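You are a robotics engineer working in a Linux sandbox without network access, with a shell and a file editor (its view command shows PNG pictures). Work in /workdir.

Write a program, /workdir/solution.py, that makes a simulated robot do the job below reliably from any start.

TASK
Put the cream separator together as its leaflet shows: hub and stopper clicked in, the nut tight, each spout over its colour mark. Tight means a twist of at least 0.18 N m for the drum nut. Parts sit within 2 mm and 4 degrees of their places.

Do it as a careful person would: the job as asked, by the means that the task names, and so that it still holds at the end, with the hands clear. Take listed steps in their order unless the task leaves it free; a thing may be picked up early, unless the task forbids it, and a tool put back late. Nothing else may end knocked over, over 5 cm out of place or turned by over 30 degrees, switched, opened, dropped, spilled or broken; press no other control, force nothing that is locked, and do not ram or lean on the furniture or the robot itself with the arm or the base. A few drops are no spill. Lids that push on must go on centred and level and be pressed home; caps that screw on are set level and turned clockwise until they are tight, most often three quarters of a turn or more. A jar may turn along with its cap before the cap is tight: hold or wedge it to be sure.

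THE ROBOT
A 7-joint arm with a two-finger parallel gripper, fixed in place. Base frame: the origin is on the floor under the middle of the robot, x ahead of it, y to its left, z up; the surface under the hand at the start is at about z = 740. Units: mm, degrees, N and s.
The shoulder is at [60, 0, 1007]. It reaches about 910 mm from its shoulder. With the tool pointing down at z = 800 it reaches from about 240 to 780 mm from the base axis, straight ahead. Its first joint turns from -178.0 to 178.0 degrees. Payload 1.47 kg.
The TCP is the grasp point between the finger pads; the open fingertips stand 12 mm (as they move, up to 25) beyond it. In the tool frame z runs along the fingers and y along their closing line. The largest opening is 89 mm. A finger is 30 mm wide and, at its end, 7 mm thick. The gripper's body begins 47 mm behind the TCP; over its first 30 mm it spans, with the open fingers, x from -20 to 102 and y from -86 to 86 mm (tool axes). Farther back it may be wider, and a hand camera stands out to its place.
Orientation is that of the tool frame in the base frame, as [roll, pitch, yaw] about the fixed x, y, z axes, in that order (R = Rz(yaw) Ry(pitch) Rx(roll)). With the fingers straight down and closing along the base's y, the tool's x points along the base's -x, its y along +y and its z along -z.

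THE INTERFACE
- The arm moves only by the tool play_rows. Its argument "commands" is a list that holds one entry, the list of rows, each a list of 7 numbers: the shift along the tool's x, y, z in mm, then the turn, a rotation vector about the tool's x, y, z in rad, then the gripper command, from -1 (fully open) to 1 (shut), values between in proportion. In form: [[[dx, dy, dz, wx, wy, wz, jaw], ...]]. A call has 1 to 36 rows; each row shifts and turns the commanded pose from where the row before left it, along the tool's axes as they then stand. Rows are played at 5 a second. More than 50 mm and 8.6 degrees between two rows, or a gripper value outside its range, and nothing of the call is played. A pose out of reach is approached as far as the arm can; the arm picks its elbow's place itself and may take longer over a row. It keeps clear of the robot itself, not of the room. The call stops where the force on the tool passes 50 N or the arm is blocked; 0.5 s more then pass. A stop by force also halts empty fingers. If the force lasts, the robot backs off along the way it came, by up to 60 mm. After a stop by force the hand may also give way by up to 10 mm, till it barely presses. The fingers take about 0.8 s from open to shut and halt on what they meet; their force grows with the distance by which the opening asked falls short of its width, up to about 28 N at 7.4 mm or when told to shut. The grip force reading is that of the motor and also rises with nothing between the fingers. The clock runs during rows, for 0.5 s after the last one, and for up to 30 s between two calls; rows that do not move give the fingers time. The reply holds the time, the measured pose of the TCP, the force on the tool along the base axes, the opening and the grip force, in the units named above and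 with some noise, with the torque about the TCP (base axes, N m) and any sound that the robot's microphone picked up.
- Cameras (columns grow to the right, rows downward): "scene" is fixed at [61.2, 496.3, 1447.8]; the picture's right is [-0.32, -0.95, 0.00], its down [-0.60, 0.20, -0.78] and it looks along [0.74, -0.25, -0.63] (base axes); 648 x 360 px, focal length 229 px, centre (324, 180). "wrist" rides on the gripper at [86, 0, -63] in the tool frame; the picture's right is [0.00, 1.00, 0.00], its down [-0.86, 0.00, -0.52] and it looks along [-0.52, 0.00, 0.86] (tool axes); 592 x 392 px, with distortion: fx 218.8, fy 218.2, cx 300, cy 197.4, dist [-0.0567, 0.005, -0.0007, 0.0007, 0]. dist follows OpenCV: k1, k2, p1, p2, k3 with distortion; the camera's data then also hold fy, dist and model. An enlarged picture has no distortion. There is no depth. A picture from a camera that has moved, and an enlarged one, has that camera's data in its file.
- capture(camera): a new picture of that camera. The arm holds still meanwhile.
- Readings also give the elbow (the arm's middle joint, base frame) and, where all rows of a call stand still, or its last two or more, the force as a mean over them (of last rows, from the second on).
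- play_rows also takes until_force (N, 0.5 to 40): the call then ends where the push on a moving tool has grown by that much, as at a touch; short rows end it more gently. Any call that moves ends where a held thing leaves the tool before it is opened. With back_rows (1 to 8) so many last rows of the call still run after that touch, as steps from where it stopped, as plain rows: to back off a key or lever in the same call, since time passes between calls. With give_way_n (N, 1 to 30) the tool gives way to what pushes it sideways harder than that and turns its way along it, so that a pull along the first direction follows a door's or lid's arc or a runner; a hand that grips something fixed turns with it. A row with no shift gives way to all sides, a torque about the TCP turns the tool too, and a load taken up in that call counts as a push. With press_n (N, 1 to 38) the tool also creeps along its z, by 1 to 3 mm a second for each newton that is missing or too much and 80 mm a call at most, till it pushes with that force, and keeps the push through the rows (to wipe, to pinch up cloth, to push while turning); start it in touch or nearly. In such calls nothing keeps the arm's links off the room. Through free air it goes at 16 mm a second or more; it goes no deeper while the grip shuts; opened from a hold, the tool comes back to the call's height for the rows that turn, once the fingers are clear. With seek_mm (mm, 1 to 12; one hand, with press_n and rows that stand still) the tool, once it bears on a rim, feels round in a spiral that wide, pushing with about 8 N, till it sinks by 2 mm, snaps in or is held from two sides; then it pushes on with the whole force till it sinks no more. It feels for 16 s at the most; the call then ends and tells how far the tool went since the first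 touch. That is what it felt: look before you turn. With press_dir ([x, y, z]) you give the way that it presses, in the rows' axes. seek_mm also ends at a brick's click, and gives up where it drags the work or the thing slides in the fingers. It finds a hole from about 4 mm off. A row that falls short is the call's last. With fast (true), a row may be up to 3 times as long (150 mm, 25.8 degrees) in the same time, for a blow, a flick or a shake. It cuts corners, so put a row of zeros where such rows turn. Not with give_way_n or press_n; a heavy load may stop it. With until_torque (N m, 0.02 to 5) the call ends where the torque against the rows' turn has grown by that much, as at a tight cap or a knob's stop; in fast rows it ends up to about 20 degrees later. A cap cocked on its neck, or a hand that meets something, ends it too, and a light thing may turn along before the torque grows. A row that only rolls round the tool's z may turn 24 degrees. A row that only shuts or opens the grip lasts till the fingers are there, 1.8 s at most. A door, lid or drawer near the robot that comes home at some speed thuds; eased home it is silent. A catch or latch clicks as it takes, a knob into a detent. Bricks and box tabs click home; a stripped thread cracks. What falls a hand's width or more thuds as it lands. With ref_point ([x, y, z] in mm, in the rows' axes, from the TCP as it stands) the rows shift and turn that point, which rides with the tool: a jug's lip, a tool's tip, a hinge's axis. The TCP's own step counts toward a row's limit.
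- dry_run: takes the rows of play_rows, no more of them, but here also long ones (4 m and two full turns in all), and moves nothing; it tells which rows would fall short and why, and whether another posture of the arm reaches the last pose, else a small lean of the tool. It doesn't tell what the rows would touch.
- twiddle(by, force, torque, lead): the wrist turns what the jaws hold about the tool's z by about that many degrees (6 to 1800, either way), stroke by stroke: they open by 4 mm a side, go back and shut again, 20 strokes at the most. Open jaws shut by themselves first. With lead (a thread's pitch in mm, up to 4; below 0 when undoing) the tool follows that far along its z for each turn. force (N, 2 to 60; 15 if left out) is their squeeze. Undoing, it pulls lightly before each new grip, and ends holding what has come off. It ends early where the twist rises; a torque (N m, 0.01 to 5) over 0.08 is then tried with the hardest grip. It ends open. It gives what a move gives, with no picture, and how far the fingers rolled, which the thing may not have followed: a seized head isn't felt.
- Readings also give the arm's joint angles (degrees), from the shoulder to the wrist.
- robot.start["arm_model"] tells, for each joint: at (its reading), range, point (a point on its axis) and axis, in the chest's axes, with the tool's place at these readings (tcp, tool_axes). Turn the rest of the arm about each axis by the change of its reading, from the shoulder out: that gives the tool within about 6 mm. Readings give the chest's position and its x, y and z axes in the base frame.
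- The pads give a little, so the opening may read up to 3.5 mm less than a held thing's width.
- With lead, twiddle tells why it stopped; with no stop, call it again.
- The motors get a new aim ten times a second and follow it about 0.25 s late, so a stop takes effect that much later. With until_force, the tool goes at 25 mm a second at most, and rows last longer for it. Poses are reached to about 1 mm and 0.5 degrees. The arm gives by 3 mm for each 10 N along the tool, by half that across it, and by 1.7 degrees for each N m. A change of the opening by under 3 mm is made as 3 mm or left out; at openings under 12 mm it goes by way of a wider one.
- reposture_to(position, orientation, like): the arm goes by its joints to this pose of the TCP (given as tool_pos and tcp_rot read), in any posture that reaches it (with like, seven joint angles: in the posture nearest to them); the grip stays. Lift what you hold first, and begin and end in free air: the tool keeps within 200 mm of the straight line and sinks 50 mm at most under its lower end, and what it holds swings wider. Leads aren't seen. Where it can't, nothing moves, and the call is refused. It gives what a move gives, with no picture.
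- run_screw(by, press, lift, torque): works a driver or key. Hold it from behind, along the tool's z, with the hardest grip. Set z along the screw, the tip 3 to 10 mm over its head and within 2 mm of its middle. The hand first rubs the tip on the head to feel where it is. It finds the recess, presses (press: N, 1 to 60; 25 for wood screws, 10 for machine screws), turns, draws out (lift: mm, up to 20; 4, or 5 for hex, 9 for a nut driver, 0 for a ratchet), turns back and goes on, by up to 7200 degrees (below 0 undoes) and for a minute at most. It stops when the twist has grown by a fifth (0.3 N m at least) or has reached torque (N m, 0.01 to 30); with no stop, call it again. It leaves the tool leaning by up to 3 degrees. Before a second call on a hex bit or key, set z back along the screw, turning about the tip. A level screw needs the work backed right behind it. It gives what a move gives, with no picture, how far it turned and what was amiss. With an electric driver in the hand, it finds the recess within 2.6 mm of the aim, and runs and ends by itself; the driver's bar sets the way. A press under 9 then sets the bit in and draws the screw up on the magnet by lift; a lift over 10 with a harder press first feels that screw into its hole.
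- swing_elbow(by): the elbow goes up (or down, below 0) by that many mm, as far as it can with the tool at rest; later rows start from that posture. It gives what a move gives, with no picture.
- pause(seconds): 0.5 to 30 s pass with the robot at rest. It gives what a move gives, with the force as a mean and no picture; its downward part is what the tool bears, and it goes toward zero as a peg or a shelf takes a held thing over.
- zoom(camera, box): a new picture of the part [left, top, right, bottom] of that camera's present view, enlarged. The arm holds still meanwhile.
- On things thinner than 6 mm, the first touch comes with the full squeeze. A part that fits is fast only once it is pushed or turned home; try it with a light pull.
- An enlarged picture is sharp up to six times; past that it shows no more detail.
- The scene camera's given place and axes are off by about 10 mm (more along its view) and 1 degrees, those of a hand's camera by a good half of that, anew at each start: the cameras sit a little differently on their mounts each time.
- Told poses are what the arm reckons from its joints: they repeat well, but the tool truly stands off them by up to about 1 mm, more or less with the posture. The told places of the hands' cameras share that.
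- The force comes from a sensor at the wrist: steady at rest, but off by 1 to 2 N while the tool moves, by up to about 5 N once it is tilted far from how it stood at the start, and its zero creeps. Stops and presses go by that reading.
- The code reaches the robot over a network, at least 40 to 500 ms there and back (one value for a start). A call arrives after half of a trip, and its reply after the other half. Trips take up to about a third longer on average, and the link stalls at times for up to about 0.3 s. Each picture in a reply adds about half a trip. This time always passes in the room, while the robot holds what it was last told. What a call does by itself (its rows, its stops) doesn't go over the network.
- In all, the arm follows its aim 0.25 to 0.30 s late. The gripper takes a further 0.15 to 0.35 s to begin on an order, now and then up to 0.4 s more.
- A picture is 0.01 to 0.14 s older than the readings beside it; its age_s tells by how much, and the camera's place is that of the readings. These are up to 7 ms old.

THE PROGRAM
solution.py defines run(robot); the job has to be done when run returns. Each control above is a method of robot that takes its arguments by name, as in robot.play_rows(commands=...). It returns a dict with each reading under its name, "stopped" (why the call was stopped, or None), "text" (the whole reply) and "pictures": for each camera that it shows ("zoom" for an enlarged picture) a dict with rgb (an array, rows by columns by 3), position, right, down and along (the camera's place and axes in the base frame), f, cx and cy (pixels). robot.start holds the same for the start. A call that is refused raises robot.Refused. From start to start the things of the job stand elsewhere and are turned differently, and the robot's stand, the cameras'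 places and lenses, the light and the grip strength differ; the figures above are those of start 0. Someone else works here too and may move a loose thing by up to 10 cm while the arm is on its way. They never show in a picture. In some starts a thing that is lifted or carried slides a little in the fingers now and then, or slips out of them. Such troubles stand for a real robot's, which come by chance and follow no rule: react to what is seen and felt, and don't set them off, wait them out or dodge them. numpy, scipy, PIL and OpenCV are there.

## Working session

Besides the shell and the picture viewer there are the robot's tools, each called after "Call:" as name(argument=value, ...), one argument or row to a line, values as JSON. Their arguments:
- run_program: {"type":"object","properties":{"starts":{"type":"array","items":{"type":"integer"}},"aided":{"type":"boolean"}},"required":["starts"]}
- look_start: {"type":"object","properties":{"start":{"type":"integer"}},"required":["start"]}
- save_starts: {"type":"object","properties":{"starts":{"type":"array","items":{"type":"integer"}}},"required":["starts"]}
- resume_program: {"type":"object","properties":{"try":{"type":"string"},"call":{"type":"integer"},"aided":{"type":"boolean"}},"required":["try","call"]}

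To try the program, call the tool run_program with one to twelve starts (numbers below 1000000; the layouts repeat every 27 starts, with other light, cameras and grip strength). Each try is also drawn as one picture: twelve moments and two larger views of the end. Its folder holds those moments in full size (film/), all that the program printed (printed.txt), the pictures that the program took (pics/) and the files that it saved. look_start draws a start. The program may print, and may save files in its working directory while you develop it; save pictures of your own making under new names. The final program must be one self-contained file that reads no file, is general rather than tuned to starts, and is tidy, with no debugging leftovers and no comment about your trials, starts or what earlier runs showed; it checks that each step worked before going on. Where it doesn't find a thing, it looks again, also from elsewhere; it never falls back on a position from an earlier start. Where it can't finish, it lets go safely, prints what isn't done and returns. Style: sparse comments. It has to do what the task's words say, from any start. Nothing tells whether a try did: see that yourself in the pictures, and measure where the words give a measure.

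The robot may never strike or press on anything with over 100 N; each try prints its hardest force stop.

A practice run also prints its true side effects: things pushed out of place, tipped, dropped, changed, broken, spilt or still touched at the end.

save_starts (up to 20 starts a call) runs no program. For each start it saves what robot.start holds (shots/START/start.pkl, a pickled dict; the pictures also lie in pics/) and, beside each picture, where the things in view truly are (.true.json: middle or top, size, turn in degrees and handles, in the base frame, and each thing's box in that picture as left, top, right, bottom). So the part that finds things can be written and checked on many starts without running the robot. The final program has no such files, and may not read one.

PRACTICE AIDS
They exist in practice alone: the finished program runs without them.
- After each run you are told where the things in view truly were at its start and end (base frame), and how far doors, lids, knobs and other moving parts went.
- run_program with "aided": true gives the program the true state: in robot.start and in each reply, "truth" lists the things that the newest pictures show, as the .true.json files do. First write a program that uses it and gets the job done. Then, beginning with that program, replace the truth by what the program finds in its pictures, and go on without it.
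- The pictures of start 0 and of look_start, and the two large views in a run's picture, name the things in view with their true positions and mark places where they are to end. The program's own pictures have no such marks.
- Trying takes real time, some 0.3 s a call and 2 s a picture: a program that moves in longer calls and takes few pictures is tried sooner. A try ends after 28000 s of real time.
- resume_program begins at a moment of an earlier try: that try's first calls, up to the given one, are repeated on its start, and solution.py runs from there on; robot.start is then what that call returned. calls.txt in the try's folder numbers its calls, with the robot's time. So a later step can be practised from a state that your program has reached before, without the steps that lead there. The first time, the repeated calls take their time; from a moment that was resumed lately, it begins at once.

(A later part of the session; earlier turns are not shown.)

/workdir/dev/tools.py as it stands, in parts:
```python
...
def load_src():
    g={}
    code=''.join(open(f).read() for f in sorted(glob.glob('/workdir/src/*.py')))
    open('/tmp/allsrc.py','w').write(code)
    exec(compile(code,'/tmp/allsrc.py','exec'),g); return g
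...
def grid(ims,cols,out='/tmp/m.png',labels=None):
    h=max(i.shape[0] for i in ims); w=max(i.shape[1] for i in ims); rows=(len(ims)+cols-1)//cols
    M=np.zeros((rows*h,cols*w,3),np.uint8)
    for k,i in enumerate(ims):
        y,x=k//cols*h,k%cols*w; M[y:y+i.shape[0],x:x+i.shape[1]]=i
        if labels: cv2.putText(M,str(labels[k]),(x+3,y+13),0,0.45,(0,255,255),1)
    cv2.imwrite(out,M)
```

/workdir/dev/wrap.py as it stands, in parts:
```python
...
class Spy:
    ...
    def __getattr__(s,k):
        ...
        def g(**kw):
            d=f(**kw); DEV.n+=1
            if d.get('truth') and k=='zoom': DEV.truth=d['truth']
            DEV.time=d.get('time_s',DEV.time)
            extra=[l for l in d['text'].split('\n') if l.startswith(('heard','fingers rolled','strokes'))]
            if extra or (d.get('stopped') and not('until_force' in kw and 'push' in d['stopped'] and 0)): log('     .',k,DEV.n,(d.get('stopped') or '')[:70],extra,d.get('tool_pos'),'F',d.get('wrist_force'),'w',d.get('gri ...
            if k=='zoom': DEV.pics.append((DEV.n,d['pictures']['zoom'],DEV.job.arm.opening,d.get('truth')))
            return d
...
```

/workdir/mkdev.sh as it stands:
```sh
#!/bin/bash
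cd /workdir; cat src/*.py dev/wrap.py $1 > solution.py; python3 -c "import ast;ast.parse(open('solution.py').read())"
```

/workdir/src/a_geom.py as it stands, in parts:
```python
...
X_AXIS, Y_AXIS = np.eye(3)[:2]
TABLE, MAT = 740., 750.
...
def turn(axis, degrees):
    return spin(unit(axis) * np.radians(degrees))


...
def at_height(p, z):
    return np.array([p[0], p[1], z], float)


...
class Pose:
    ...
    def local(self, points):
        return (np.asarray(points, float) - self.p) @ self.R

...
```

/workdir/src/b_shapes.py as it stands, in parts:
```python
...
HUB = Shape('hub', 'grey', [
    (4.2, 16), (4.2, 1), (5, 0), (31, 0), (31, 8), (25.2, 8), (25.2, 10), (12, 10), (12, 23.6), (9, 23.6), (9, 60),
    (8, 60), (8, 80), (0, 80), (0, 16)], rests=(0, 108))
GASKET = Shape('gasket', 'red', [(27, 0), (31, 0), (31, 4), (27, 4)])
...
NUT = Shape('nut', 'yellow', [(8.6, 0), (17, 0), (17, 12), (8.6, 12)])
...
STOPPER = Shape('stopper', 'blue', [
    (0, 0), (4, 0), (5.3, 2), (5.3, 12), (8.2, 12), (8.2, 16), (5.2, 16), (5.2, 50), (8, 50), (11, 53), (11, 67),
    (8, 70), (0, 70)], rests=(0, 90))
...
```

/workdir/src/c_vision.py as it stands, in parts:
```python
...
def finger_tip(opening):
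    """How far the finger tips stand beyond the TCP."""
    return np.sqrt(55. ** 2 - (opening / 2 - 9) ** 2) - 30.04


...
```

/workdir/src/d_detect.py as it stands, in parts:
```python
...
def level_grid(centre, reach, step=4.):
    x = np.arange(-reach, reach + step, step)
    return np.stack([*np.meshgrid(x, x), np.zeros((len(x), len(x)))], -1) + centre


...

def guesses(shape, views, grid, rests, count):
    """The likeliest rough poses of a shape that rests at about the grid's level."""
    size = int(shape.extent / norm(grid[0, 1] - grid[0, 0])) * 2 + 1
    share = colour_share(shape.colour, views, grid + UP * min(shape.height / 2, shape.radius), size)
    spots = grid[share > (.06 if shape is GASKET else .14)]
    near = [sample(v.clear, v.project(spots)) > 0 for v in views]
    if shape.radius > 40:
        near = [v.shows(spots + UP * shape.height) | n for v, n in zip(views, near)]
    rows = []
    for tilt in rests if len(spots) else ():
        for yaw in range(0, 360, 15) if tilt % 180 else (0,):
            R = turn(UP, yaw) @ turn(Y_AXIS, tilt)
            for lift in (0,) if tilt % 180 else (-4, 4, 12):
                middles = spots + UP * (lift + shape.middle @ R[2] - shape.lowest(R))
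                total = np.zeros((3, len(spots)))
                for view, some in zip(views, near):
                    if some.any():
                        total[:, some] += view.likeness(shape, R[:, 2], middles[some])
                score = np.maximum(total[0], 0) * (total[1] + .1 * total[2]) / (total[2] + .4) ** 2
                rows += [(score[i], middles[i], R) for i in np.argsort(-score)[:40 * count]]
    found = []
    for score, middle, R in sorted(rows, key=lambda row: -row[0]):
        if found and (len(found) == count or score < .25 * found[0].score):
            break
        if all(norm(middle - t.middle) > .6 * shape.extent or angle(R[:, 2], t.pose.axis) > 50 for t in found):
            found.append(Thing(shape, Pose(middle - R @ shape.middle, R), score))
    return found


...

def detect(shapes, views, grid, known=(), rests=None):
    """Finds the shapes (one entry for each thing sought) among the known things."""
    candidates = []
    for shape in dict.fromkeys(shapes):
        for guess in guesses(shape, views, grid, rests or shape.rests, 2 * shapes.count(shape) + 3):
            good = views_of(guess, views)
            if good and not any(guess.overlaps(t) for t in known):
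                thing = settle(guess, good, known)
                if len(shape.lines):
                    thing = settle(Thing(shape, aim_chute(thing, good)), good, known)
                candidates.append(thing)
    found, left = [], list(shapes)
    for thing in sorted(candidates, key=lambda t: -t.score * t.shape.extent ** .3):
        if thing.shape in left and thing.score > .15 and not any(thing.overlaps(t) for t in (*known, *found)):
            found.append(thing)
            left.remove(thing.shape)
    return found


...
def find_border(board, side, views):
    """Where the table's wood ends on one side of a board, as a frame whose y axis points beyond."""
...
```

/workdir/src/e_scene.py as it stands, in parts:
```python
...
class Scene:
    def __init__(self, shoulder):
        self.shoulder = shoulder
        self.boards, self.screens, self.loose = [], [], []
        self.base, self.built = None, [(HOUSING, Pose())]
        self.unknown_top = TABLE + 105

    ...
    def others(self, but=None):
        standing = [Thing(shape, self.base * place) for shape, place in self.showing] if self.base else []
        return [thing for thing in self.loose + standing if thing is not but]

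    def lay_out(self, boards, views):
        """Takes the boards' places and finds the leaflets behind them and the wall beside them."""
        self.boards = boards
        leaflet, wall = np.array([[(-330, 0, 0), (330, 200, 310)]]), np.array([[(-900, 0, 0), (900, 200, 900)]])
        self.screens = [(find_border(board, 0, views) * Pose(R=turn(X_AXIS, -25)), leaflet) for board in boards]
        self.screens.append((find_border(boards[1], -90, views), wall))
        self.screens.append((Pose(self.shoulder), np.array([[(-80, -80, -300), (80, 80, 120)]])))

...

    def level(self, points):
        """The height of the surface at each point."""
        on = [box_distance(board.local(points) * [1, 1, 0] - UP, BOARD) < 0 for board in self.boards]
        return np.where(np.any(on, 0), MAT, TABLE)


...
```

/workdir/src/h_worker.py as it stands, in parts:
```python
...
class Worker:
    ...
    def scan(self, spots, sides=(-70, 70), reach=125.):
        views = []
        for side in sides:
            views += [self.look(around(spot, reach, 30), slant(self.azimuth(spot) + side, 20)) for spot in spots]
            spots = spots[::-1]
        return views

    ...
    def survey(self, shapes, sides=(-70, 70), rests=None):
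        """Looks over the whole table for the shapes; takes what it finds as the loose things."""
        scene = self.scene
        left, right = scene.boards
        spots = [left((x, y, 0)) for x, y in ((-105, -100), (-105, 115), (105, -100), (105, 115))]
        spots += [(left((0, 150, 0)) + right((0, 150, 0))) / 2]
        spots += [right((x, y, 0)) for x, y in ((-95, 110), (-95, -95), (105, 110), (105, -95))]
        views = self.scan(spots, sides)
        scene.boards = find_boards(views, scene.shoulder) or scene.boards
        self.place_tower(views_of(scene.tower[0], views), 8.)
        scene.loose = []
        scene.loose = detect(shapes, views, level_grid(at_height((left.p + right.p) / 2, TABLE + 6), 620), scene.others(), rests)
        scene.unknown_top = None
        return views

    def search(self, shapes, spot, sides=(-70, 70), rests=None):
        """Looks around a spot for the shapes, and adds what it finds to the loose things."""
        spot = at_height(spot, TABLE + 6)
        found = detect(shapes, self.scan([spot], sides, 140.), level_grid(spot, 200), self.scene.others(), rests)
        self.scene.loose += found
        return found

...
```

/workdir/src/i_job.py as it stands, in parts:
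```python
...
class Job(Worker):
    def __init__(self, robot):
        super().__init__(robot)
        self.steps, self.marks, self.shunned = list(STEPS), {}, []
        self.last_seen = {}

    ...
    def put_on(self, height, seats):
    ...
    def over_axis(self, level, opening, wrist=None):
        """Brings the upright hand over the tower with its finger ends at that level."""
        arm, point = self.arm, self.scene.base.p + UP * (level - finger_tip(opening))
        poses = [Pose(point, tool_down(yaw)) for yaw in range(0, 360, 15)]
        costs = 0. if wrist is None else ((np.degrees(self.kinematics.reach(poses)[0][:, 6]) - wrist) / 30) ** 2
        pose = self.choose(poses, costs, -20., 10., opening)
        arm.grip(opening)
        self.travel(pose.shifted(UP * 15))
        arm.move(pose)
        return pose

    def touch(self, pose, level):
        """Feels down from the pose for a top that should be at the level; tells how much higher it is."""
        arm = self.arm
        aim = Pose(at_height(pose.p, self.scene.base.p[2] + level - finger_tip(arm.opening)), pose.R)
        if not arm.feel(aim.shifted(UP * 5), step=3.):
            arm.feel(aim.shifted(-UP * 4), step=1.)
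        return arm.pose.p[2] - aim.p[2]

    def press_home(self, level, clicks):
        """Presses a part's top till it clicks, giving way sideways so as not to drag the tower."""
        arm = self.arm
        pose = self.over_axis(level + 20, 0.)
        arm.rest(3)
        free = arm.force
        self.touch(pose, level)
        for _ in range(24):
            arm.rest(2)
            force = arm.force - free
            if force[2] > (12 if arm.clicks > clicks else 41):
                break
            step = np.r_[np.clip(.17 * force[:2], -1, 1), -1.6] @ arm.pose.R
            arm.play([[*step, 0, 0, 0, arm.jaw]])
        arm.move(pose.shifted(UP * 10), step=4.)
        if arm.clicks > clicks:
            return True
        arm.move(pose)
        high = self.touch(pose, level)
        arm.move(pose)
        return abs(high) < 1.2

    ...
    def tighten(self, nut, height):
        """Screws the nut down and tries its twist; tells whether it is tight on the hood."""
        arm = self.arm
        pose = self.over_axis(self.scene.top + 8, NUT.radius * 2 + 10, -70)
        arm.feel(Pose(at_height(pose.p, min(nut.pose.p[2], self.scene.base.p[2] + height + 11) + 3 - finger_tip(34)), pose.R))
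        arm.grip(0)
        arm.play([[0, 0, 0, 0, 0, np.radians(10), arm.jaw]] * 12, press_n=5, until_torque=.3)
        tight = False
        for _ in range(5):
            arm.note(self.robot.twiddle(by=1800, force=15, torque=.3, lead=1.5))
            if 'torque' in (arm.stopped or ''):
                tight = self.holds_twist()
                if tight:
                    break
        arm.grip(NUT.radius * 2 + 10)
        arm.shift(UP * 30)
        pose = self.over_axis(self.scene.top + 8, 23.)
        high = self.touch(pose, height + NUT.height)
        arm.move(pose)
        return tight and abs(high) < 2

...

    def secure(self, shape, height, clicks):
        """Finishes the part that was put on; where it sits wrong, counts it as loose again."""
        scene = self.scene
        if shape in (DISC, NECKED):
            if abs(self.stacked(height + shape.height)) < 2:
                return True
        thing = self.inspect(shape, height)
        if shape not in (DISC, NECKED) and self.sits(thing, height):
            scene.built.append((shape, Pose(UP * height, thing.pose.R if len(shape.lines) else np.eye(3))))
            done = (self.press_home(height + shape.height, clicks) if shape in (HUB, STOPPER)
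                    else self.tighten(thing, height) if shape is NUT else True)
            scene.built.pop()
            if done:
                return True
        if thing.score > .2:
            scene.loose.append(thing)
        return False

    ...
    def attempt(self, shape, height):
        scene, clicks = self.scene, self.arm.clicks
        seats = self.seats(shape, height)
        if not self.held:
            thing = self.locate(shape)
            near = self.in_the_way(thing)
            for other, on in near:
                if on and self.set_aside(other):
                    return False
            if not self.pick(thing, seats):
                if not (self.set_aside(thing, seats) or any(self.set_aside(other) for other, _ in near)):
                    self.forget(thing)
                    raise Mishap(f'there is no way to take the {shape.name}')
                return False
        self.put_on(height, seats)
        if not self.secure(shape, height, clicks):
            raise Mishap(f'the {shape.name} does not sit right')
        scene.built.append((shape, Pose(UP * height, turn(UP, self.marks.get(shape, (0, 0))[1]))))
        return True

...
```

View /tmp/m.png

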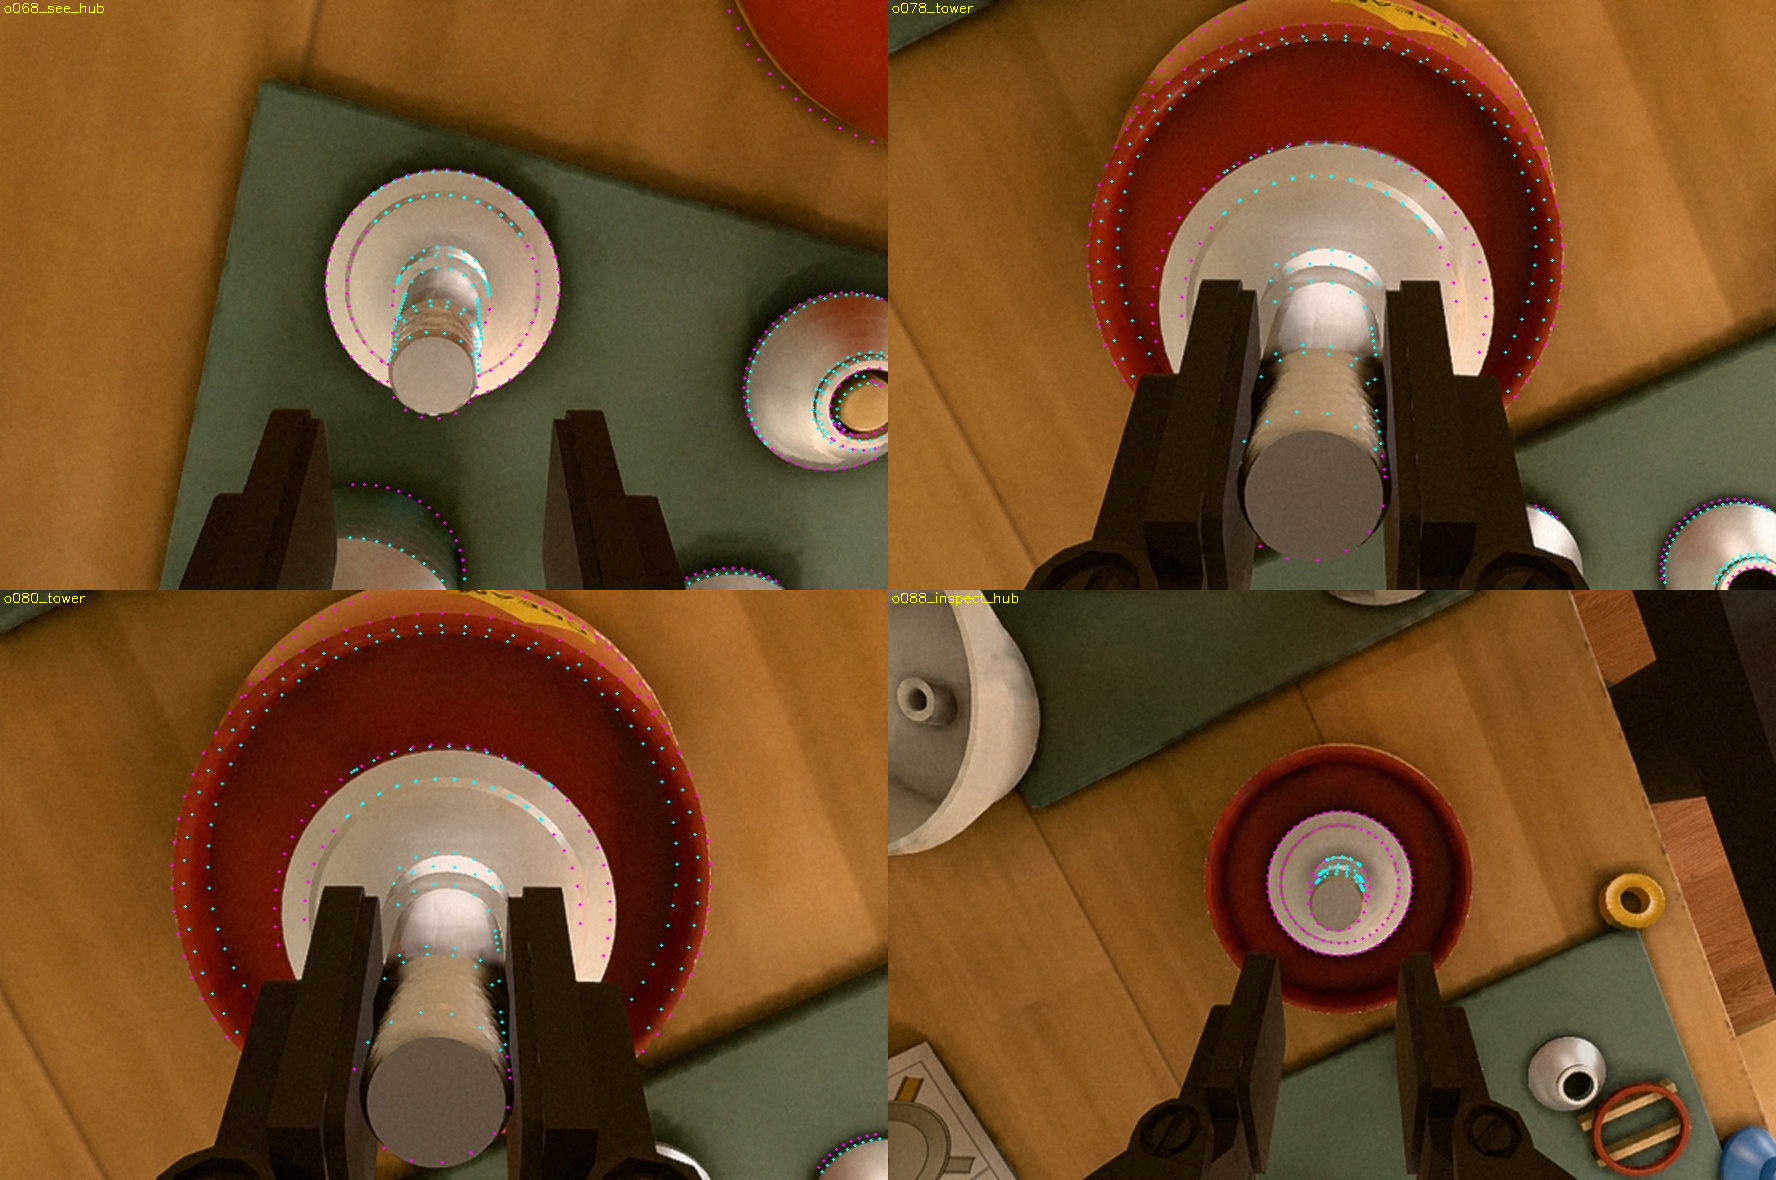

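```bash
cd /workdir && python3 - <<'E'
import re
def sub(f,a,b,n=1):
    s=open(f).read(); assert s.count(a)>=1,(f,a); assert n!=1 or s.count(a)==1,(f,a,s.count(a)); open(f,'w').write(s.replace(a,b))
J='src/i_job.py'
sub(J,"UP * (level - finger_tip(opening))","UP * (level + finger_tip(opening))")
sub(J,"self.scene.base.p[2] + level - finger_tip(arm.opening)","self.scene.base.p[2] + level + finger_tip(arm.opening)")
sub(J,"+ 3 - finger_tip(34))","+ 3 + finger_tip(34))")
sub(J,"""        scene, clicks = self.scene, self.arm.clicks
        seats = self.seats(shape, height)
        if not self.held:
""","""        scene = self.scene
        seats = self.seats(shape, height)
        if not self.held and not self.placed:
""")
sub(J,"""        self.put_on(height, seats)
        if not self.secure(shape, height, clicks):
            raise""","""        if not self.placed:
            self.arm.clicks = 0
            self.put_on(height, seats)
            self.placed = True
        secured, self.placed = self.secure(shape, height), False
        if not secured:
            raise""")
sub(J,"self.last_seen = {}","self.last_seen, self.placed = {}, False")
sub(J,"def press_home(self, level, clicks):","def press_home(self, level):")
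sub(J,"(12 if arm.clicks > clicks else 41)","(12 if arm.clicks else 41)")
sub(J,"if arm.clicks > clicks:","if arm.clicks:")
sub(J,"def secure(self, shape, height, clicks):","def secure(self, shape, height):")
sub(J,"""            done = (self.press_home(height + shape.height, clicks) if shape in (HUB, STOPPER)
                    else self.tighten(thing, height) if shape is NUT else True)
            scene.built.pop()
            if done:
                return True
""","""            try:
                if (self.press_home(height + shape.height) if shape in (HUB, STOPPER)
                        else shape is not NUT or self.tighten(thing, height)):
                    return True
            finally:
                scene.built.pop()
""")
S='src/e_scene.py'
sub(S,"""        self.screens = [(find_border(board, 0, views) * Pose(R=turn(X_AXIS, -25)), leaflet) for board in boards]
        self.screens.append((find_border(boards[1], -90, views), wall))
""","""        self.borders = [find_border(board, 0, views) for board in boards] + [find_border(boards[1], -90, views)]
        self.screens = [(border * Pose(R=turn(X_AXIS, -25)), leaflet) for border in self.borders[:2]]
        self.screens.append((self.borders[2], wall))
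""")
sub(S,"self.boards, self.screens, self.loose = [], [], []","self.boards, self.borders, self.screens, self.loose = [], [], [], []")
sub(S,"""    def level(self, points):""","""    def on_table(self, points):
        left, right, side = (border.local(points) for border in self.borders)
        behind = np.where(np.abs(left[..., 0]) < np.abs(right[..., 0]), left[..., 1], right[..., 1]) > 10
        x, y, _ = np.moveaxis(self.boards[0].local(points), -1, 0)
        return ~behind & (side[..., 1] < 10) & (y > -230) & (x > -380)

    def level(self, points):""")
D='src/d_detect.py'
sub(D,"def guesses(shape, views, grid, rests, count):","def guesses(shape, views, grid, rests, count, allowed=True):")
sub(D,"spots = grid[share > (.06 if shape is GASKET else .14)]","spots = grid[allowed & (share > (.06 if shape is GASKET else .14))]")
sub(D,"def detect(shapes, views, grid, known=(), rests=None):","def detect(shapes, views, grid, known=(), rests=None, allowed=True):")
sub(D,"2 * shapes.count(shape) + 3):","2 * shapes.count(shape) + 3, allowed):")
W='src/h_worker.py'
sub(W,"""        scene.loose = detect(shapes, views, level_grid(at_height((left.p + right.p) / 2, TABLE + 6), 620), scene.others(), rests)
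""","""        grid = level_grid(at_height((left.p + right.p) / 2, TABLE + 6), 620)
        scene.loose = detect(shapes, views, grid, scene.others(), rests, scene.on_table(grid))
""")
sub(W,"""        found = detect(shapes, self.scan([spot], sides, 140.), level_grid(spot, 200), self.scene.others(), rests)
""","""        grid, views = level_grid(spot, 200), self.scan([spot], sides, 140.)
        found = detect(shapes, views, grid, self.scene.others(), rests, self.scene.on_table(grid))
""")
E
cat > dev/sub.py <<'E'
def sub(f,a,b,n=1):
    f={'a':'a_geom','b':'b_shapes','c':'c_vision','d':'d_detect','e':'e_scene','f':'f_arm','g':'g_grips','h':'h_worker','i':'i_job','j':'j_check','w':'../dev/wrap'}.get(f,f)
    f='/workdir/src/'+f+'.py'
    s=open(f).read(); assert s.count(a)==n,(f,a,s.count(a)); open(f,'w').write(s.replace(a,b))
E
./mkdev.sh
```

```text
(no output)
```

Call:
run_program(
  starts=[20],
  aided=true,
)

```text
start 20: the program ran to its end; ended at 1731 s after 886 calls; force stops 0; side effects: none; picture: runs/030_start20/film.png
truly, at the start (base frame, mm): separator housing middle [435.0, -27.0, 790.0], turned -88.0 degrees; rubber gasket middle [330.0, 200.0, 760.0], turned -91.0 degrees; cone disc middle [432.0, 370.0, 767.0], turned -90.0 degrees; cone disc middle [370.0, 290.0, 759.0], turned 76.0 degrees; cone disc middle [431.0, 198.0, 767.0], turned -90.0 degrees; cone disc middle [430.0, 112.0, 767.0], turned -90.0 degrees; cone disc middle [357.0, 150.0, 759.0], turned 134.0 degrees; long necked disc middle [264.0, 266.0, 758.0], turned -140.0 degrees; drum hood middle [541.0, 211.0, 777.0], turned -90.0 degrees; skim milk spout middle [351.0, -225.0, 771.0], turned 48.0 degrees; cream spout middle [324.0, -386.0, 771.0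], turned -10.0 degrees; float chamber middle [601.0, 356.0, 765.0], turned 69.0 degrees; hollow float middle [473.0, -483.0, 754.0], turned 1.0 degrees; milk bowl middle [601.0, -207.0, 781.0], turned -90.0 degrees; drum hub middle [540.0, 116.0, 790.0], turned -90.0 degrees; drum nut middle [280.0, 64.0, 751.0], turned -168.0 degrees
truly, at the end (base frame, mm): separator housing middle [434.0, -27.0, 790.0], turned -88.0 degrees; skim milk spout middle [414.0, -9.0, 851.0], turned -135.0 degrees; cream spout middle [415.0, -50.0, 887.0], turned -41.0 degrees; float chamber middle [432.0, -27.0, 920.0], turned 48.0 degrees; hollow float middle [431.0, -29.0, 921.0], turned -156.0 degrees; milk bowl middle [601.0, -207.0, 781.0], turned -90.0 degrees; milk stopper middle [484.0, -252.0, 760.0], turned 97.0 degrees; drum board middle [441.0, 241.0, 758.0], turned -90.0 degrees; separator leaflet middle [809.0, 171.0, 873.0], turned -88.0 degrees
.2, 2.5] F [-1.0, -1.3, 0.5] q [-15, -16, 11, 137, 1, 61, 125]
[1641|2213]   inspect 0.79 [-1.2, 1.5, 1.2] err [-0.5, 0.1, -1.2] tilt 9.8/4 views 2
Trying again: the float does not sit right.
[1641|2215]   plan float cost 5.6 w 48 lean 8 tool tilt 2 [429.7, -29.5, 943.6] q [-5, -18, 0, 140, 2, 57, 98]
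[1648|2220]   confirm float moved 1.2 0.79 err [-0.4, 0.1, -1.4] tilt 9.1/4
[1648|2223]   plan float cost 4.8 w 48 lean 8 tool tilt 1 [430.0, -29.2, 943.4] q [-5, -18, 0, 139, 1, 58, 99]
[1660|2236]   gripped w 47.2 short 0.7 q [-13, -18, 8, 139, 4, 58, 97]
[1665|2247]   held 0.71 shift [-1.9, -0.0, 1.4] turn 4.5 err [0.1, 1.1, -3.3] tilt 4.7/6
[1665|2247]   tower True 0.49 [431.9, -27.9, 739.7] err [-2.1, -0.9, -0.3] tilt 0.0/0
[1667|2249]   held 0.74 shift [0.1, 0.0, -0.4] turn 1.4 err [-0.1, 1.7, -2.2] tilt 1.3/1
[1667|2249]   tower True 0.45 [431.8, -27.7, 739.7] err [-2.2, -0.7, -0.3] tilt 0.0/0
[1673|2256]      . play_rows 849 stopped in row 15: the force on the tool changed by as much as was ask [] [431.1, -28.5, 945.7] F [-1.1, -1.3, 0.7] w 47.2
[1673|2256]   lowered [0.4, 0.6, 1.4] F [-1.1, -1.3, 0.7] q [-16, -17, 12, 138, 1, 60, 120]
[1684|2267]   inspect 0.78 [-1.0, -0.2, 1.2] err [-1.4, -0.3, -1.2] tilt 10.4/4 views 2
Trying again: the float does not sit right.
[1684|2271]   plan float cost 5.8 w 48 lean 16 tool tilt 6 [429.3, -35.3, 944.2] q [-3, -16, 0, 137, -6, 61, 105]
[1692|2275]   confirm float moved 0.4 0.79 err [-1.5, -0.3, -1.3] tilt 9.8/4
[1692|2278]   plan float cost 4.8 w 48 lean 8 tool tilt 2 [430.0, -31.0, 943.4] q [-6, -18, 0, 139, 2, 58, 98]
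[1704|2293]   gripped w 47.2 short 0.4 q [-14, -18, 7, 139, 5, 58, 96]
[1710|2304]   held 0.71 shift [-3.0, 0.0, 1.6] turn 5.7 err [-0.1, 1.0, -2.9] tilt 5.6/6
[1710|2304]   tower True 0.48 [431.4, -27.8, 739.7] err [-2.6, -0.8, -0.3] tilt 0.0/0
[1711|2306]   held 0.73 shift [0.2, 0.1, -0.5] turn 1.7 err [-0.2, 1.9, -2.8] tilt 1.5/1
[1711|2307]   tower True 0.43 [431.4, -27.7, 739.7] err [-2.6, -0.7, -0.3] tilt 0.0/0
[1718|2316]      . play_rows 876 stopped in row 14: the force on the tool changed by as much as was ask [] [430.2, -29.8, 945.2] F [-1.0, -1.5, 0.4] w 47.2
[1718|2316]   lowered [0.5, -0.1, 1.0] F [-1.0, -1.5, 0.4] q [-16, -18, 12, 138, 2, 59, 119]
[1729|2328]   inspect 0.78 [-0.9, -0.4, 1.1] err [-0.8, -0.5, -1.2] tilt 9.9/4 views 2
Trying again: the float does not sit right.
Stopped: the float could not be put on. Not put on: float, milk bowl, stopper.
[1731|2329] end, calls 886
```

```bash
cd /workdir && sed -i "s/if extra or (d.get('stopped') and not('until_force' in kw and 'push' in d\['stopped'\] and 0)):/if extra or (d.get('stopped') and not('until_force' in kw and 'changed by as much' in d['stopped'])):/" dev/wrap.py; sed -n '20,230p' runs/030_start20/printed.txt | grep -v "changed by as much" | cut -c1-150 | sed 's/|.\{4\}\]/]/; s/ q \[.*//' | head -190
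```

```text
[ 122]   plan hub cost 2.2 w 18 lean 16 tool tilt 16 [538.5, 119.2, 816.1]
[ 159]   confirm hub moved 0.3 0.71 err [-0.6, -0.6, 0.3] tilt 0.8/0
[ 159]   plan hub cost 2.1 w 18 lean 24 tool tilt 23 [537.7, 121.5, 817.3]
[ 173]   gripped w 17.6 short -0.2
[ 179]   held 0.65 shift [1.4, 0.0, 0.7] turn 0.5 err [-1.1, -0.7, 0.3] tilt 0.9/1
[ 179]   tower True 0.46 [433.7, -27.1, 739.7] err [-1.3, -0.1, -0.3] tilt 0.0/0
[ 181]   held 0.68 shift [0.1, 0.0, -0.0] turn 0.1 err [-1.0, -0.7, 0.4] tilt 0.4/1
[ 181]   tower True 0.46 [433.7, -27.1, 739.7] err [-1.3, -0.1, -0.3] tilt 0.0/0
[ 188]   lowered [0.7, -0.2, 2.6] F [-0.8, -0.7, 1.8]
[ 192]   inspect 0.58 [-0.3, 0.1, 2.8] err [-0.7, -0.4, 1.5] tilt 0.6/0 views 1
[ 204]   touch 164.0 +1.8
[ 221]      . play_rows 113  ['heard: snap'] [434.1, -27.5, 928.8] F [-4.3, 0.3, 25.6] w 0.0
[ 224] == MOUNTED hub 84
[ 224]   plan gasket cost 7.7 w 8.8 lean 0 tool tilt 0 [352.4, 213.7, 782.8]
[ 230]   confirm gasket moved 0.3 0.87 err [-1.0, 0.5, -0.0] tilt 0.0/0
[ 230]   plan gasket cost 7.7 w 8.8 lean 0 tool tilt 0 [352.1, 213.8, 782.8]
[ 241]   gripped w 8.0 short 0.7
[ 248]   held 0.74 shift [-0.3, 0.1, 1.1] turn 0.2 err [-2.0, -0.2, -0.8] tilt 27.9/28
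[ 248]   tower True 0.50 [433.0, -27.4, 739.7] err [-2.0, -0.4, -0.3] tilt 0.0/0
[ 249]   held 0.75 shift [-0.0, -0.0, -0.0] turn 0.1 err [-2.3, 0.6, -1.2] tilt 27.8/28
[ 249]   tower True 0.54 [433.4, -27.2, 739.7] err [-1.6, -0.2, -0.3] tilt 0.0/0
[ 263]   lowered [-0.0, -0.8, -0.3] F [-0.2, -0.4, 0.8]
[ 267]   inspect 0.73 [-1.0, -0.2, -0.6] err [-1.6, 0.6, -0.9] tilt 0.3/0 views 1
[ 267] == MOUNTED gasket 92
[ 267]   plan cone disc cost 4.3 w 50 lean 12 tool tilt 12 [428.4, 112.4, 781.3]
[ 276]   confirm cone disc moved 1.1 0.77 err [-0.7, 0.5, 0.0] tilt 0.0/0
[ 276]   plan cone disc cost 3.4 w 50 lean 12 tool tilt 12 [428.5, 112.3, 780.2]
[ 287]   gripped w 48.0 short -3.0
[ 294]   held 0.61 shift [1.6, -0.0, 0.3] turn 0.7 err [-1.1, 0.5, -0.6] tilt 0.8/0
[ 294]   tower True 0.51 [433.2, -27.2, 739.7] err [-1.8, -0.2, -0.3] tilt 0.0/0
[ 295]   held 0.68 shift [0.0, -0.1, -0.0] turn 0.4 err [-1.1, 0.5, -0.2] tilt 0.5/1
[ 295]   tower True 0.53 [433.4, -27.5, 739.7] err [-1.6, -0.5, -0.3] tilt 0.0/0
[ 305]   lowered [1.2, -0.0, 34.6] F [0.5, -0.4, -0.3]
[ 321]   touch 112.0 -0.2
[ 323] == MOUNTED cone disc 94
[ 323]   plan cone disc cost 2.7 w 50 lean 8 tool tilt 8 [432.2, 198.7, 779.5]
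[ 329]   confirm cone disc moved 0.2 0.77 err [-1.0, 0.5, -0.0] tilt 0.0/0
[ 329]   plan cone disc cost 2.2 w 50 lean 8 tool tilt 8 [432.2, 199.1, 779.4]
[ 341]   gripped w 48.4 short -1.9
[ 348]   held 0.62 shift [-2.7, -0.1, 3.2] turn 1.0 err [-6.0, 0.4, -2.2] tilt 0.9/1
[ 348]   tower True 0.50 [433.1, -27.3, 739.7] err [-1.9, -0.3, -0.3] tilt 0.0/0
[ 349]   held 0.67 shift [4.3, -0.1, -3.2] turn 0.4 err [-1.3, 0.3, -0.3] tilt 0.1/0
[ 349]   tower True 0.52 [433.4, -27.2, 739.7] err [-1.6, -0.2, -0.3] tilt 0.0/0
[ 351]   held 0.72 shift [0.2, -0.0, -0.2] turn 0.2 err [-0.5, 0.4, 0.3] tilt 0.2/0
[ 351]   tower True 0.53 [433.4, -27.2, 739.7] err [-1.6, -0.2, -0.3] tilt 0.0/0
[ 360]   lowered [1.4, -0.5, 26.2] F [0.6, 0.7, -0.5]
[ 376]   touch 117.0 -0.0
[ 378] == MOUNTED cone disc 99
[ 378]   plan cone disc cost 2.1 w 50 lean 8 tool tilt 8 [433.0, 371.1, 780.1]
[ 386]   confirm cone disc moved 0.7 0.73 err [-1.3, 0.6, -0.0] tilt 0.0/0
[ 386]   plan cone disc cost 2.0 w 50 lean 8 tool tilt 8 [433.0, 371.2, 779.4]
[ 398]   gripped w 48.0 short -2.5
[ 406]   held 0.68 shift [1.8, -0.2, -0.2] turn 0.4 err [-0.3, -0.2, 0.0] tilt 0.6/0
[ 406]   tower True 0.49 [433.4, -27.5, 739.7] err [-1.6, -0.5, -0.3] tilt 0.0/0
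[ 408]   held 0.73 shift [-0.0, -0.1, 0.0] turn 0.4 err [-1.4, -0.1, -0.2] tilt 0.3/0
[ 408]   tower True 0.51 [433.5, -27.3, 739.7] err [-1.5, -0.3, -0.3] tilt 0.0/0
[ 418]   lowered [1.1, -0.2, 24.3] F [3.2, 0.9, -1.6]
[ 433]   touch 122.0 +0.2
[ 435] == MOUNTED cone disc 104
[ 435]   plan cone disc cost 7.3 w 50 lean 12 tool tilt 12 [351.9, 147.7, 775.2]
[ 440]   confirm cone disc moved 0.2 0.76 err [-0.6, 0.2, -0.0] tilt 0.0/0
[ 440]   plan cone disc cost 7.0 w 50 lean 12 tool tilt 12 [351.8, 147.5, 775.2]
Trying again: the fingers did not get round the cone disc.
[ 459] search ['cone disc'] [('cone disc', [356.3, 150.6, 759.0], '0.53', 'err [-0.7, 0.6, 0.0] tilt 0.0/0')]
[ 459]   plan cone disc cost 9.3 w 50 lean 12 tool tilt 12 [353.7, 146.0, 775.2]
[ 467]   confirm cone disc moved 0.6 0.78 err [-0.5, -0.1, -0.0] tilt 0.0/0
[ 467]   plan cone disc cost 7.9 w 50 lean 12 tool tilt 12 [353.9, 145.3, 775.2]
[ 479]   gripped w 48.4 short 0.7
[ 486]   held 0.66 shift [-0.1, -0.2, 0.5] turn 0.2 err [-0.6, 0.4, -0.2] tilt 0.3/0
[ 486]   tower True 0.46 [433.5, -27.3, 739.7] err [-1.5, -0.3, -0.3] tilt 0.0/0
[ 487]   held 0.70 shift [0.0, -0.1, -0.0] turn 0.9 err [-1.3, -0.2, -0.0] tilt 1.1/1
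[ 487]   tower True 0.51 [433.5, -27.4, 739.7] err [-1.5, -0.4, -0.3] tilt 0.0/0
[ 502]   lowered [1.0, -0.2, 2.8] F [1.7, 1.3, 0.6]
[ 518]   touch 127.0 +0.1
[ 519] == MOUNTED cone disc 109
[ 519]   plan cone disc cost 3.7 w 50 lean 8 tool tilt 8 [363.9, 287.0, 774.4]
[ 526]   confirm cone disc moved 0.2 0.79 err [-0.7, -0.1, -0.0] tilt 0.0/0
[ 526]   plan cone disc cost 3.6 w 50 lean 8 tool tilt 8 [364.0, 286.8, 774.4]
[ 538]   gripped w 48.4 short 0.9
[ 546]   held 0.64 shift [-1.3, -0.2, 2.9] turn 0.7 err [-4.3, 0.9, -1.8] tilt 0.8/0
[ 546]   tower True 0.45 [433.5, -27.3, 739.7] err [-1.5, -0.3, -0.3] tilt 0.0/0
[ 548]   held 0.70 shift [-0.0, -0.1, 0.0] turn 0.1 err [-4.0, 1.3, -1.7] tilt 0.3/1
[ 548]   tower True 0.50 [433.7, -27.1, 739.7] err [-1.3, -0.1, -0.3] tilt 0.0/0
[ 566]   lowered [-0.8, 0.4, 13.5] F [-0.4, -0.4, 0.4]
[ 581]   touch 132.0 +0.3
[ 582] == MOUNTED cone disc 114
[ 582]   plan long necked disc cost 8.0 w 24.6 lean 20 tool tilt 18 [253.1, 265.1, 791.8]
[ 589]   confirm long necked disc moved 0.6 0.73 err [-0.8, 0.7, 0.2] tilt 15.5/15
[ 589]   plan long necked disc cost 7.8 w 24.6 lean 20 tool tilt 20 [253.3, 265.1, 791.7]
[ 599]   gripped w 24.0 short -0.0
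[ 608]   held 0.66 shift [0.6, -0.2, 1.3] turn 0.1 err [-1.6, -0.1, -0.8] tilt 0.2/1
[ 608]   tower True 0.46 [433.4, -27.3, 739.7] err [-1.6, -0.3, -0.3] tilt 0.0/0
[ 610]   held 0.65 shift [0.5, -0.2, -1.4] turn 1.8 err [-0.3, 0.2, 1.0] tilt 1.9/1
[ 610]   tower True 0.51 [433.1, -27.4, 739.7] err [-1.9, -0.4, -0.3] tilt 0.0/0
[ 624]   lowered [1.4, 0.4, 3.5] F [1.7, -1.7, 2.2]
[ 638]   touch 143.0 -0.1
[ 639] == MOUNTED long necked disc 119
[ 639]   plan hood cost 1.3 w 62 lean 16 tool tilt 16 [542.4, 211.3, 780.7]
[ 647]   confirm hood moved 0.3 0.67 err [-1.3, -0.4, 0.0] tilt 0.0/0
[ 647]   plan hood cost 1.3 w 62 lean 16 tool tilt 16 [542.2, 211.2, 780.7]
[ 658]   gripped w 61.6 short 0.3
[ 666]   held 0.71 shift [2.0, -0.2, -0.2] turn 0.9 err [-1.4, -0.4, 0.3] tilt 0.9/0
[ 666]   tower True 0.41 [433.0, -27.1, 739.7] err [-2.0, -0.1, -0.3] tilt 0.0/0
[ 667]   held 0.73 shift [-0.1, -0.1, 0.1] turn 0.3 err [-0.7, 0.4, 0.4] tilt 0.2/1
[ 667]   tower True 0.40 [433.2, -27.2, 739.7] err [-1.8, -0.2, -0.3] tilt 0.0/0
[ 680]   lowered [-0.3, 0.2, 0.1] F [-0.4, -0.7, 0.9]
[ 685]   inspect 0.61 [-0.1, 0.1, 0.5] err [-0.6, -0.0, 0.2] tilt 1.5/0 views 1
[ 685] == MOUNTED hood 96
[ 685]   plan nut cost 11.9 w 34 lean 36 tool tilt 25 [282.0, 57.2, 777.1]
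[ 693]   confirm nut moved 0.7 0.69 err [-1.1, 0.0, 0.2] tilt 21.5/20
[ 693]   plan nut cost 11.5 w 34 lean 36 tool tilt 25 [282.0, 57.4, 777.2]
[ 703]   gripped w 33.2 short -0.2
[ 710]   held 0.73 shift [1.0, -0.1, 0.0] turn 1.3 err [-1.2, 0.1, 0.0] tilt 1.2/1
[ 710]   tower True 0.31 [432.7, -27.1, 739.7] err [-2.3, -0.1, -0.3] tilt 0.0/0
[ 712]   held 0.79 shift [0.1, -0.0, -0.0] turn 0.3 err [-1.4, -0.3, -0.7] tilt 0.5/1
[ 712]   tower True 0.50 [431.6, -27.4, 739.7] err [-3.4, -0.4, -0.3] tilt 0.0/0
[ 730]   lowered [2.2, -0.2, 10.5] F [1.3, 0.0, -1.0]
[ 734]   inspect 0.78 [0.8, -1.1, 8.5] err [-1.7, -0.6, -0.8] tilt 0.4/0 views 1
[ 812]      . twiddle 407  ['fingers rolled: 1000.0', 'strokes: 7'] [434.1, -27.8, 921.4] F [-0.1, -1.0, 0.2] w 50.8
[ 876]      . twiddle 408  ['fingers rolled: 910.0', 'strokes: 6'] [434.2, -27.6, 917.4] F [0.0, -1.0, 0.0] w 50.8
[ 901]      . twiddle 409 the twist at the wrist rose to the torque asked for ['fingers rolled: 126.0', 'strokes: 3'] [434.1, -28.1, 917.0] F [-0
[ 906]   twist True
[ 916]   touch 162.0 +1.1
[ 917] == MOUNTED nut 150
[ 923]   tower True 0.38 [432.5, -27.6, 739.7] err [-1.5, -0.6, -0.3] tilt 0.0/0
[ 923]   mark 136.2 rel -45.8
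[ 923]   plan skim milk spout cost 6.4 w 4.6 lean 28 tool tilt 28 [279.0, -230.6, 801.7]
[ 937]   confirm skim milk spout moved 0.5 0.73 err [-1.2, 0.0, 0.0] tilt 0.0/0 yaw 2.9
[ 937]   plan skim milk spout cost 4.5 w 4.6 lean 28 tool tilt 28 [279.9, -232.0, 801.7]
[ 950]   gripped w 5.2 short 0.6
[ 960]   held 0.57 shift [1.2, 0.9, -2.0] turn 1.0 err [0.1, 1.1, -0.1] tilt 0.8/1 yaw 8.2
[ 960]   tower True 0.46 [432.7, -27.1, 739.7] err [-1.3, -0.1, -0.3] tilt 0.0/0
[ 963]   held 0.63 shift [-0.2, -0.0, 0.2] turn 0.1 err [-0.3, 1.0, 0.5] tilt 0.1/1 yaw 8.8
[ 963]   tower True 0.40 [433.0, -27.5, 739.7] err [-1.0, -0.5, -0.3] tilt 0.0/0
Trying again: the skim milk spout does not go on.
[1036]   mark 136.2 rel -45.8
[1039]   held 0.58 shift [3.5, -1.5, 4.5] turn 0.9 err [-0.6, -0.2, 0.2] tilt 1.1/1 yaw 7.0
[1039]   tower True 0.45 [432.7, -27.3, 739.7] err [-1.3, -0.3, -0.3] tilt 0.0/0
[1041]   held 0.63 shift [-0.1, 0.1, 0.3] turn 0.6 err [-0.9, 0.2, -0.0] tilt 0.5/0 yaw 8.8
[1041]   tower True 0.41 [432.7, -27.6, 739.7] err [-1.3, -0.6, -0.3] tilt 0.0/0
[1054]   lowered [-1.6, -1.4, -0.2] F [0.1, 0.2, 2.0]
[1077]   inspect 0.64 [-5.3, -2.9, 3.9] err [-0.4, -0.5, -0.5] tilt 5.4/6 yaw 2.2 views 2
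Trying again: the skim milk spout does not sit right.
[1077]   mark 136.2 rel -45.8
[1077]   plan skim milk spout cost 4.5 w 4.6 lean 24 tool tilt 25 [393.1, -67.8, 889.9]
[1090]   confirm skim milk spout moved 0.4 0.68 err [-0.4, -0.6, -0.4] tilt 5.8/6 yaw 1.9
[1090]   plan skim milk spout cost 2.5 w 4.6 lean 24 tool tilt 26 [393.2, -67.7, 890.3]
[1102]   gripped w 5.2 short -0.2
[1107]   held 0.64 shift [0.3, -0.8, -0.7] turn 1.9 err [-1.0, -0.5, 0.7] tilt 1.9/2 yaw 0.9
[1107]   tower True 0.47 [433.2, -27.6, 739.7] err [-0.8, -0.6, -0.3] tilt 0.0/0
[1109]   held 0.67 shift [0.2, 0.4, -0.3] turn 0.2 err [-0.3, -0.3, -0.2] tilt 0.3/0 yaw 1.4
[1109]   tower True 0.47 [433.3, -27.1, 739.7] err [-0.7, -0.1, -0.3] tilt 0.0/0
[1127]   lowered [0.9, 0.0, -0.3] F [0.1, -1.6, 0.5]
[1131]   mark 136.2 rel -45.8
[1131]   inspect 0.73 [-1.0, 0.4, 0.9] err [-0.0, -0.3, 0.7] tilt 0.3/0 yaw 1.2 views 1
[1131]   mark 136.2 rel -45.8
[1131] == MOUNTED skim milk spout 90
[1137]   tower True 0.49 [432.3, -26.4, 739.7] err [-1.7, 0.6, -0.3] tilt 0.0/0
[1137]   mark 227.7 rel 45.7
[1137]   plan cream spout cost 1.9 w 4.6 lean 8 tool tilt 8 [379.2, -340.3, 799.4]
[1146]   confirm cream spout moved 0.3 0.77 err [-1.5, 0.3, -0.0] tilt 0.0/0 yaw -1.6
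[1146]   plan cream spout cost 1.4 w 4.6 lean 8 tool tilt 8 [380.2, -343.0, 799.4]
[1159]   gripped w 4.4 short 0.0
[1167]   held 0.59 shift [0.6, -0.2, -0.2] turn 0.5 err [-0.4, 0.4, 0.3] tilt 1.0/1 yaw -2.5
[1167]   tower True 0.44 [432.0, -26.4, 739.7] err [-2.0, 0.6, -0.3] tilt 0.0/0
[1169]   held 0.62 shift [0.1, -0.0, -0.2] turn 0.3 err [-0.8, -0.7, -0.3] tilt 0.2/0 yaw -4.3
[1169]   tower True 0.44 [432.3, -26.7, 739.7] err [-1.7, 0.3, -0.3] tilt 0.0/0
[1179]   lowered [0.4, -1.4, 0.4] F [-0.2, -1.6, 0.9]
```

```bash
cd /workdir && grep -v "changed by as much" runs/030_start20/printed.txt | awk -F'|' '{t=substr($1,2)+0} t>=1179 && t<1400' | cut -c1-150 | sed 's/|.\{4\}\]/]/; s/ q \[.*//' | head -50; ls runs/030_start20/*.jpg | sed 's/.*\///; s/.jpg//' | tr '\n' ' '
```

```text
[1179]   lowered [0.4, -1.4, 0.4] F [-0.2, -1.6, 0.9]
[1183]   mark 227.7 rel 45.7
[1183]   inspect 0.60 [-0.5, -0.8, -0.1] err [-1.3, -0.1, -0.3] tilt 0.5/0 yaw -3.1 views 1
[1183]   mark 227.7 rel 45.7
[1183] == MOUNTED cream spout 126
[1183]   plan float chamber cost 2.0 w 4.6 lean 8 tool tilt 18 [558.8, 326.3, 796.2]
[1190]   confirm float chamber moved 4.6 0.35 err [-0.3, -0.4, 0.5] tilt 9.4/9
[1190]   plan float chamber cost 1.9 w 4.6 lean 8 tool tilt 14 [558.4, 332.0, 795.2]
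[1201]   gripped w 4.8 short -0.3
[1204]      . play_rows 580 stopped in row 4: the held thing left the tool; the commanded pose is  [] [557.7, 332.7, 837.1] F [-0.5, -1.3, 0.1] w
[1214] search ['float chamber'] [('float chamber', [594.5, 365.5, 764.2], '0.73', 'err [-1.5, 0.5, 0.2] tilt 9.4/9')]
[1214]   plan float chamber cost 1.6 w 4.6 lean 8 tool tilt 8 [650.3, 350.5, 779.1]
[1220]   confirm float chamber moved 0.8 0.72 err [-1.5, 0.4, 0.2] tilt 9.1/9
[1220]   plan float chamber cost 1.6 w 4.6 lean 4 tool tilt 8 [650.3, 351.2, 778.2]
[1231]   gripped w 4.4 short -0.5
[1239]   held 0.67 shift [1.3, -0.3, -0.2] turn 0.3 err [-1.0, 0.3, 0.3] tilt 0.5/1
[1239]   tower True 0.47 [431.7, -27.3, 739.7] err [-2.3, -0.3, -0.3] tilt 0.0/0
[1241]   held 0.72 shift [0.1, 0.0, 0.1] turn 0.2 err [-0.7, -0.0, -0.4] tilt 0.4/0
[1241]   tower True 0.51 [432.0, -27.0, 739.7] err [-2.0, 0.0, -0.3] tilt 0.0/0
[1248]   lowered [0.5, -0.4, 0.1] F [-0.4, -1.3, 0.6]
[1252]   inspect 0.78 [-0.8, 0.8, 0.6] err [-0.8, -0.1, 0.3] tilt 0.1/0 views 1
[1252] == MOUNTED float chamber 162
[1252]   plan float cost 2.1 w 48 lean 8 tool tilt 15 [473.9, -488.6, 775.1]
[1262]   confirm float moved 1.8 0.66 err [-0.6, 0.7, -1.1] tilt 15.6/18
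[1262]   plan float cost 2.6 w 48 lean 8 tool tilt 10 [473.8, -485.9, 773.9]
[1274]   gripped w 47.6 short 0.5
[1282]   held 0.72 shift [0.0, 0.1, 0.3] turn 1.3 err [-1.0, 0.9, -1.7] tilt 1.0/3
[1282]   tower True 0.62 [431.3, -25.8, 739.7] err [-2.7, 1.2, -0.3] tilt 0.0/0
[1284]   held 0.74 shift [0.7, -0.1, -0.2] turn 1.2 err [-0.3, 1.0, -1.3] tilt 1.1/3
[1284]   tower True 0.61 [431.3, -26.0, 739.7] err [-2.7, 1.0, -0.3] tilt 0.0/0
[1291]   lowered [0.6, -0.4, 2.2] F [-0.6, -1.4, 1.5]
[1301]   inspect 0.78 [-0.9, -0.2, -1.9] err [-0.1, 0.6, -2.2] tilt 6.4/0 views 2
[1301]   plan float cost 8.6 w 48 lean 8 tool tilt 10 [434.1, -24.6, 937.9]
[1312]   confirm float moved 1.5 0.75 err [-0.2, 0.6, -2.1] tilt 5.8/0
[1312]   plan float cost 6.9 w 48 lean 8 tool tilt 12 [434.6, -25.4, 937.9]
[1326]   gripped w 49.6 short 2.6
[1327]      . play_rows 647 stopped in row 3: the held thing left the tool; the commanded pose is  [] [435.0, -25.0, 945.6] F [0.7, -1.5, 0.0] w 
[1330]   held 0.74 shift [-0.4, -0.0, 3.4] turn 1.9 err [-3.1, 1.7, -2.3] tilt 2.1/3
[1330]   tower True 0.37 [432.7, -25.7, 739.7] err [-1.3, 1.3, -0.3] tilt 0.0/0
[1332]   held 0.73 shift [0.5, -0.0, -0.5] turn 0.7 err [-3.3, 1.0, -1.6] tilt 0.7/0
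[1332]   tower True 0.37 [432.4, -25.3, 739.7] err [-1.6, 1.7, -0.3] tilt 0.0/0
[1338]   lowered [0.1, -0.1, 2.7] F [-0.4, -1.3, 0.4]
[1352]   inspect 0.77 [1.2, -0.0, 1.5] err [-1.1, 0.3, -0.9] tilt 11.7/6 views 2
[1352]   plan float cost 5.3 w 48 lean 16 tool tilt 4 [430.0, -32.7, 944.4]
[1359]   confirm float moved 1.5 0.77 err [-1.0, 0.2, -1.1] tilt 10.9/6
[1359]   plan float cost 4.8 w 48 lean 8 tool tilt 3 [432.2, -28.9, 943.6]
[1372]   gripped w 47.6 short 0.7
[1377]   held 0.70 shift [-2.0, -0.0, 1.1] turn 6.8 err [0.3, 0.5, -2.9] tilt 6.8/6
[1377]   tower True 0.37 [433.0, -25.7, 739.7] err [-1.0, 1.3, -0.3] tilt 0.0/0
[1378]   held 0.75 shift [0.6, -0.1, -0.7] turn 1.0 err [0.2, 0.3, -2.0] tilt 1.1/1
o064_tower o068_see_hub o078_tower o080_tower o088_inspect_hub o118_see_gasket o128_tower o130_tower o139_inspect_gasket o143_see_cone_disc o152_tower o154_tower o171_see_cone_disc o180_tower o182_tower o184_tower o201_see_cone_disc o210_tower o212_tower o229_see_cone_disc o242_see_cone_disc o252_tower o254_tower o275_see_cone_disc o284_tower o286_tower o311_see_long_necked_disc o320_tower o322_tower o344_see_hood o353_tower o355_tower o364_inspect_hood o368_see_nut o377_tower o379_tower o399_inspect_nut o424_tower o428_see_skim_milk_spout o437_tower o439_tower o500_tower o502_tower o517_inspect_skim_milk_spout o521_see_skim_milk_spout o530_tower o532_tower o545_inspect_skim_milk_spout o548_tower o551_see_cream_spout o560_tower o562_tower o570_inspect_cream_spout o573_see_float_chamber o588_see_float_chamber o597_tower o599_tower o607_inspect_float_chamber o611_see_float o621_tower o623_tower o636_inspect_float o640_see_float o650_tower o652_tower o665_inspect_float o668_see_float o677_tower o679_tower o692_inspect_float o695_see_float o704_tower o706_tower o719_inspect_float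 o722_see_float o731_tower o733_tower o746_inspect_float o749_see_float o752_see_float o762_tower o764_tower o777_inspect_float o780_see_float o789_tower o791_tower o804_inspect_float o807_see_float o816_tower o818_tower o831_inspect_float o834_see_float o843_tower o845_tower o858_inspect_float o861_see_float o870_tower o872_tower o885_inspect_float 
```

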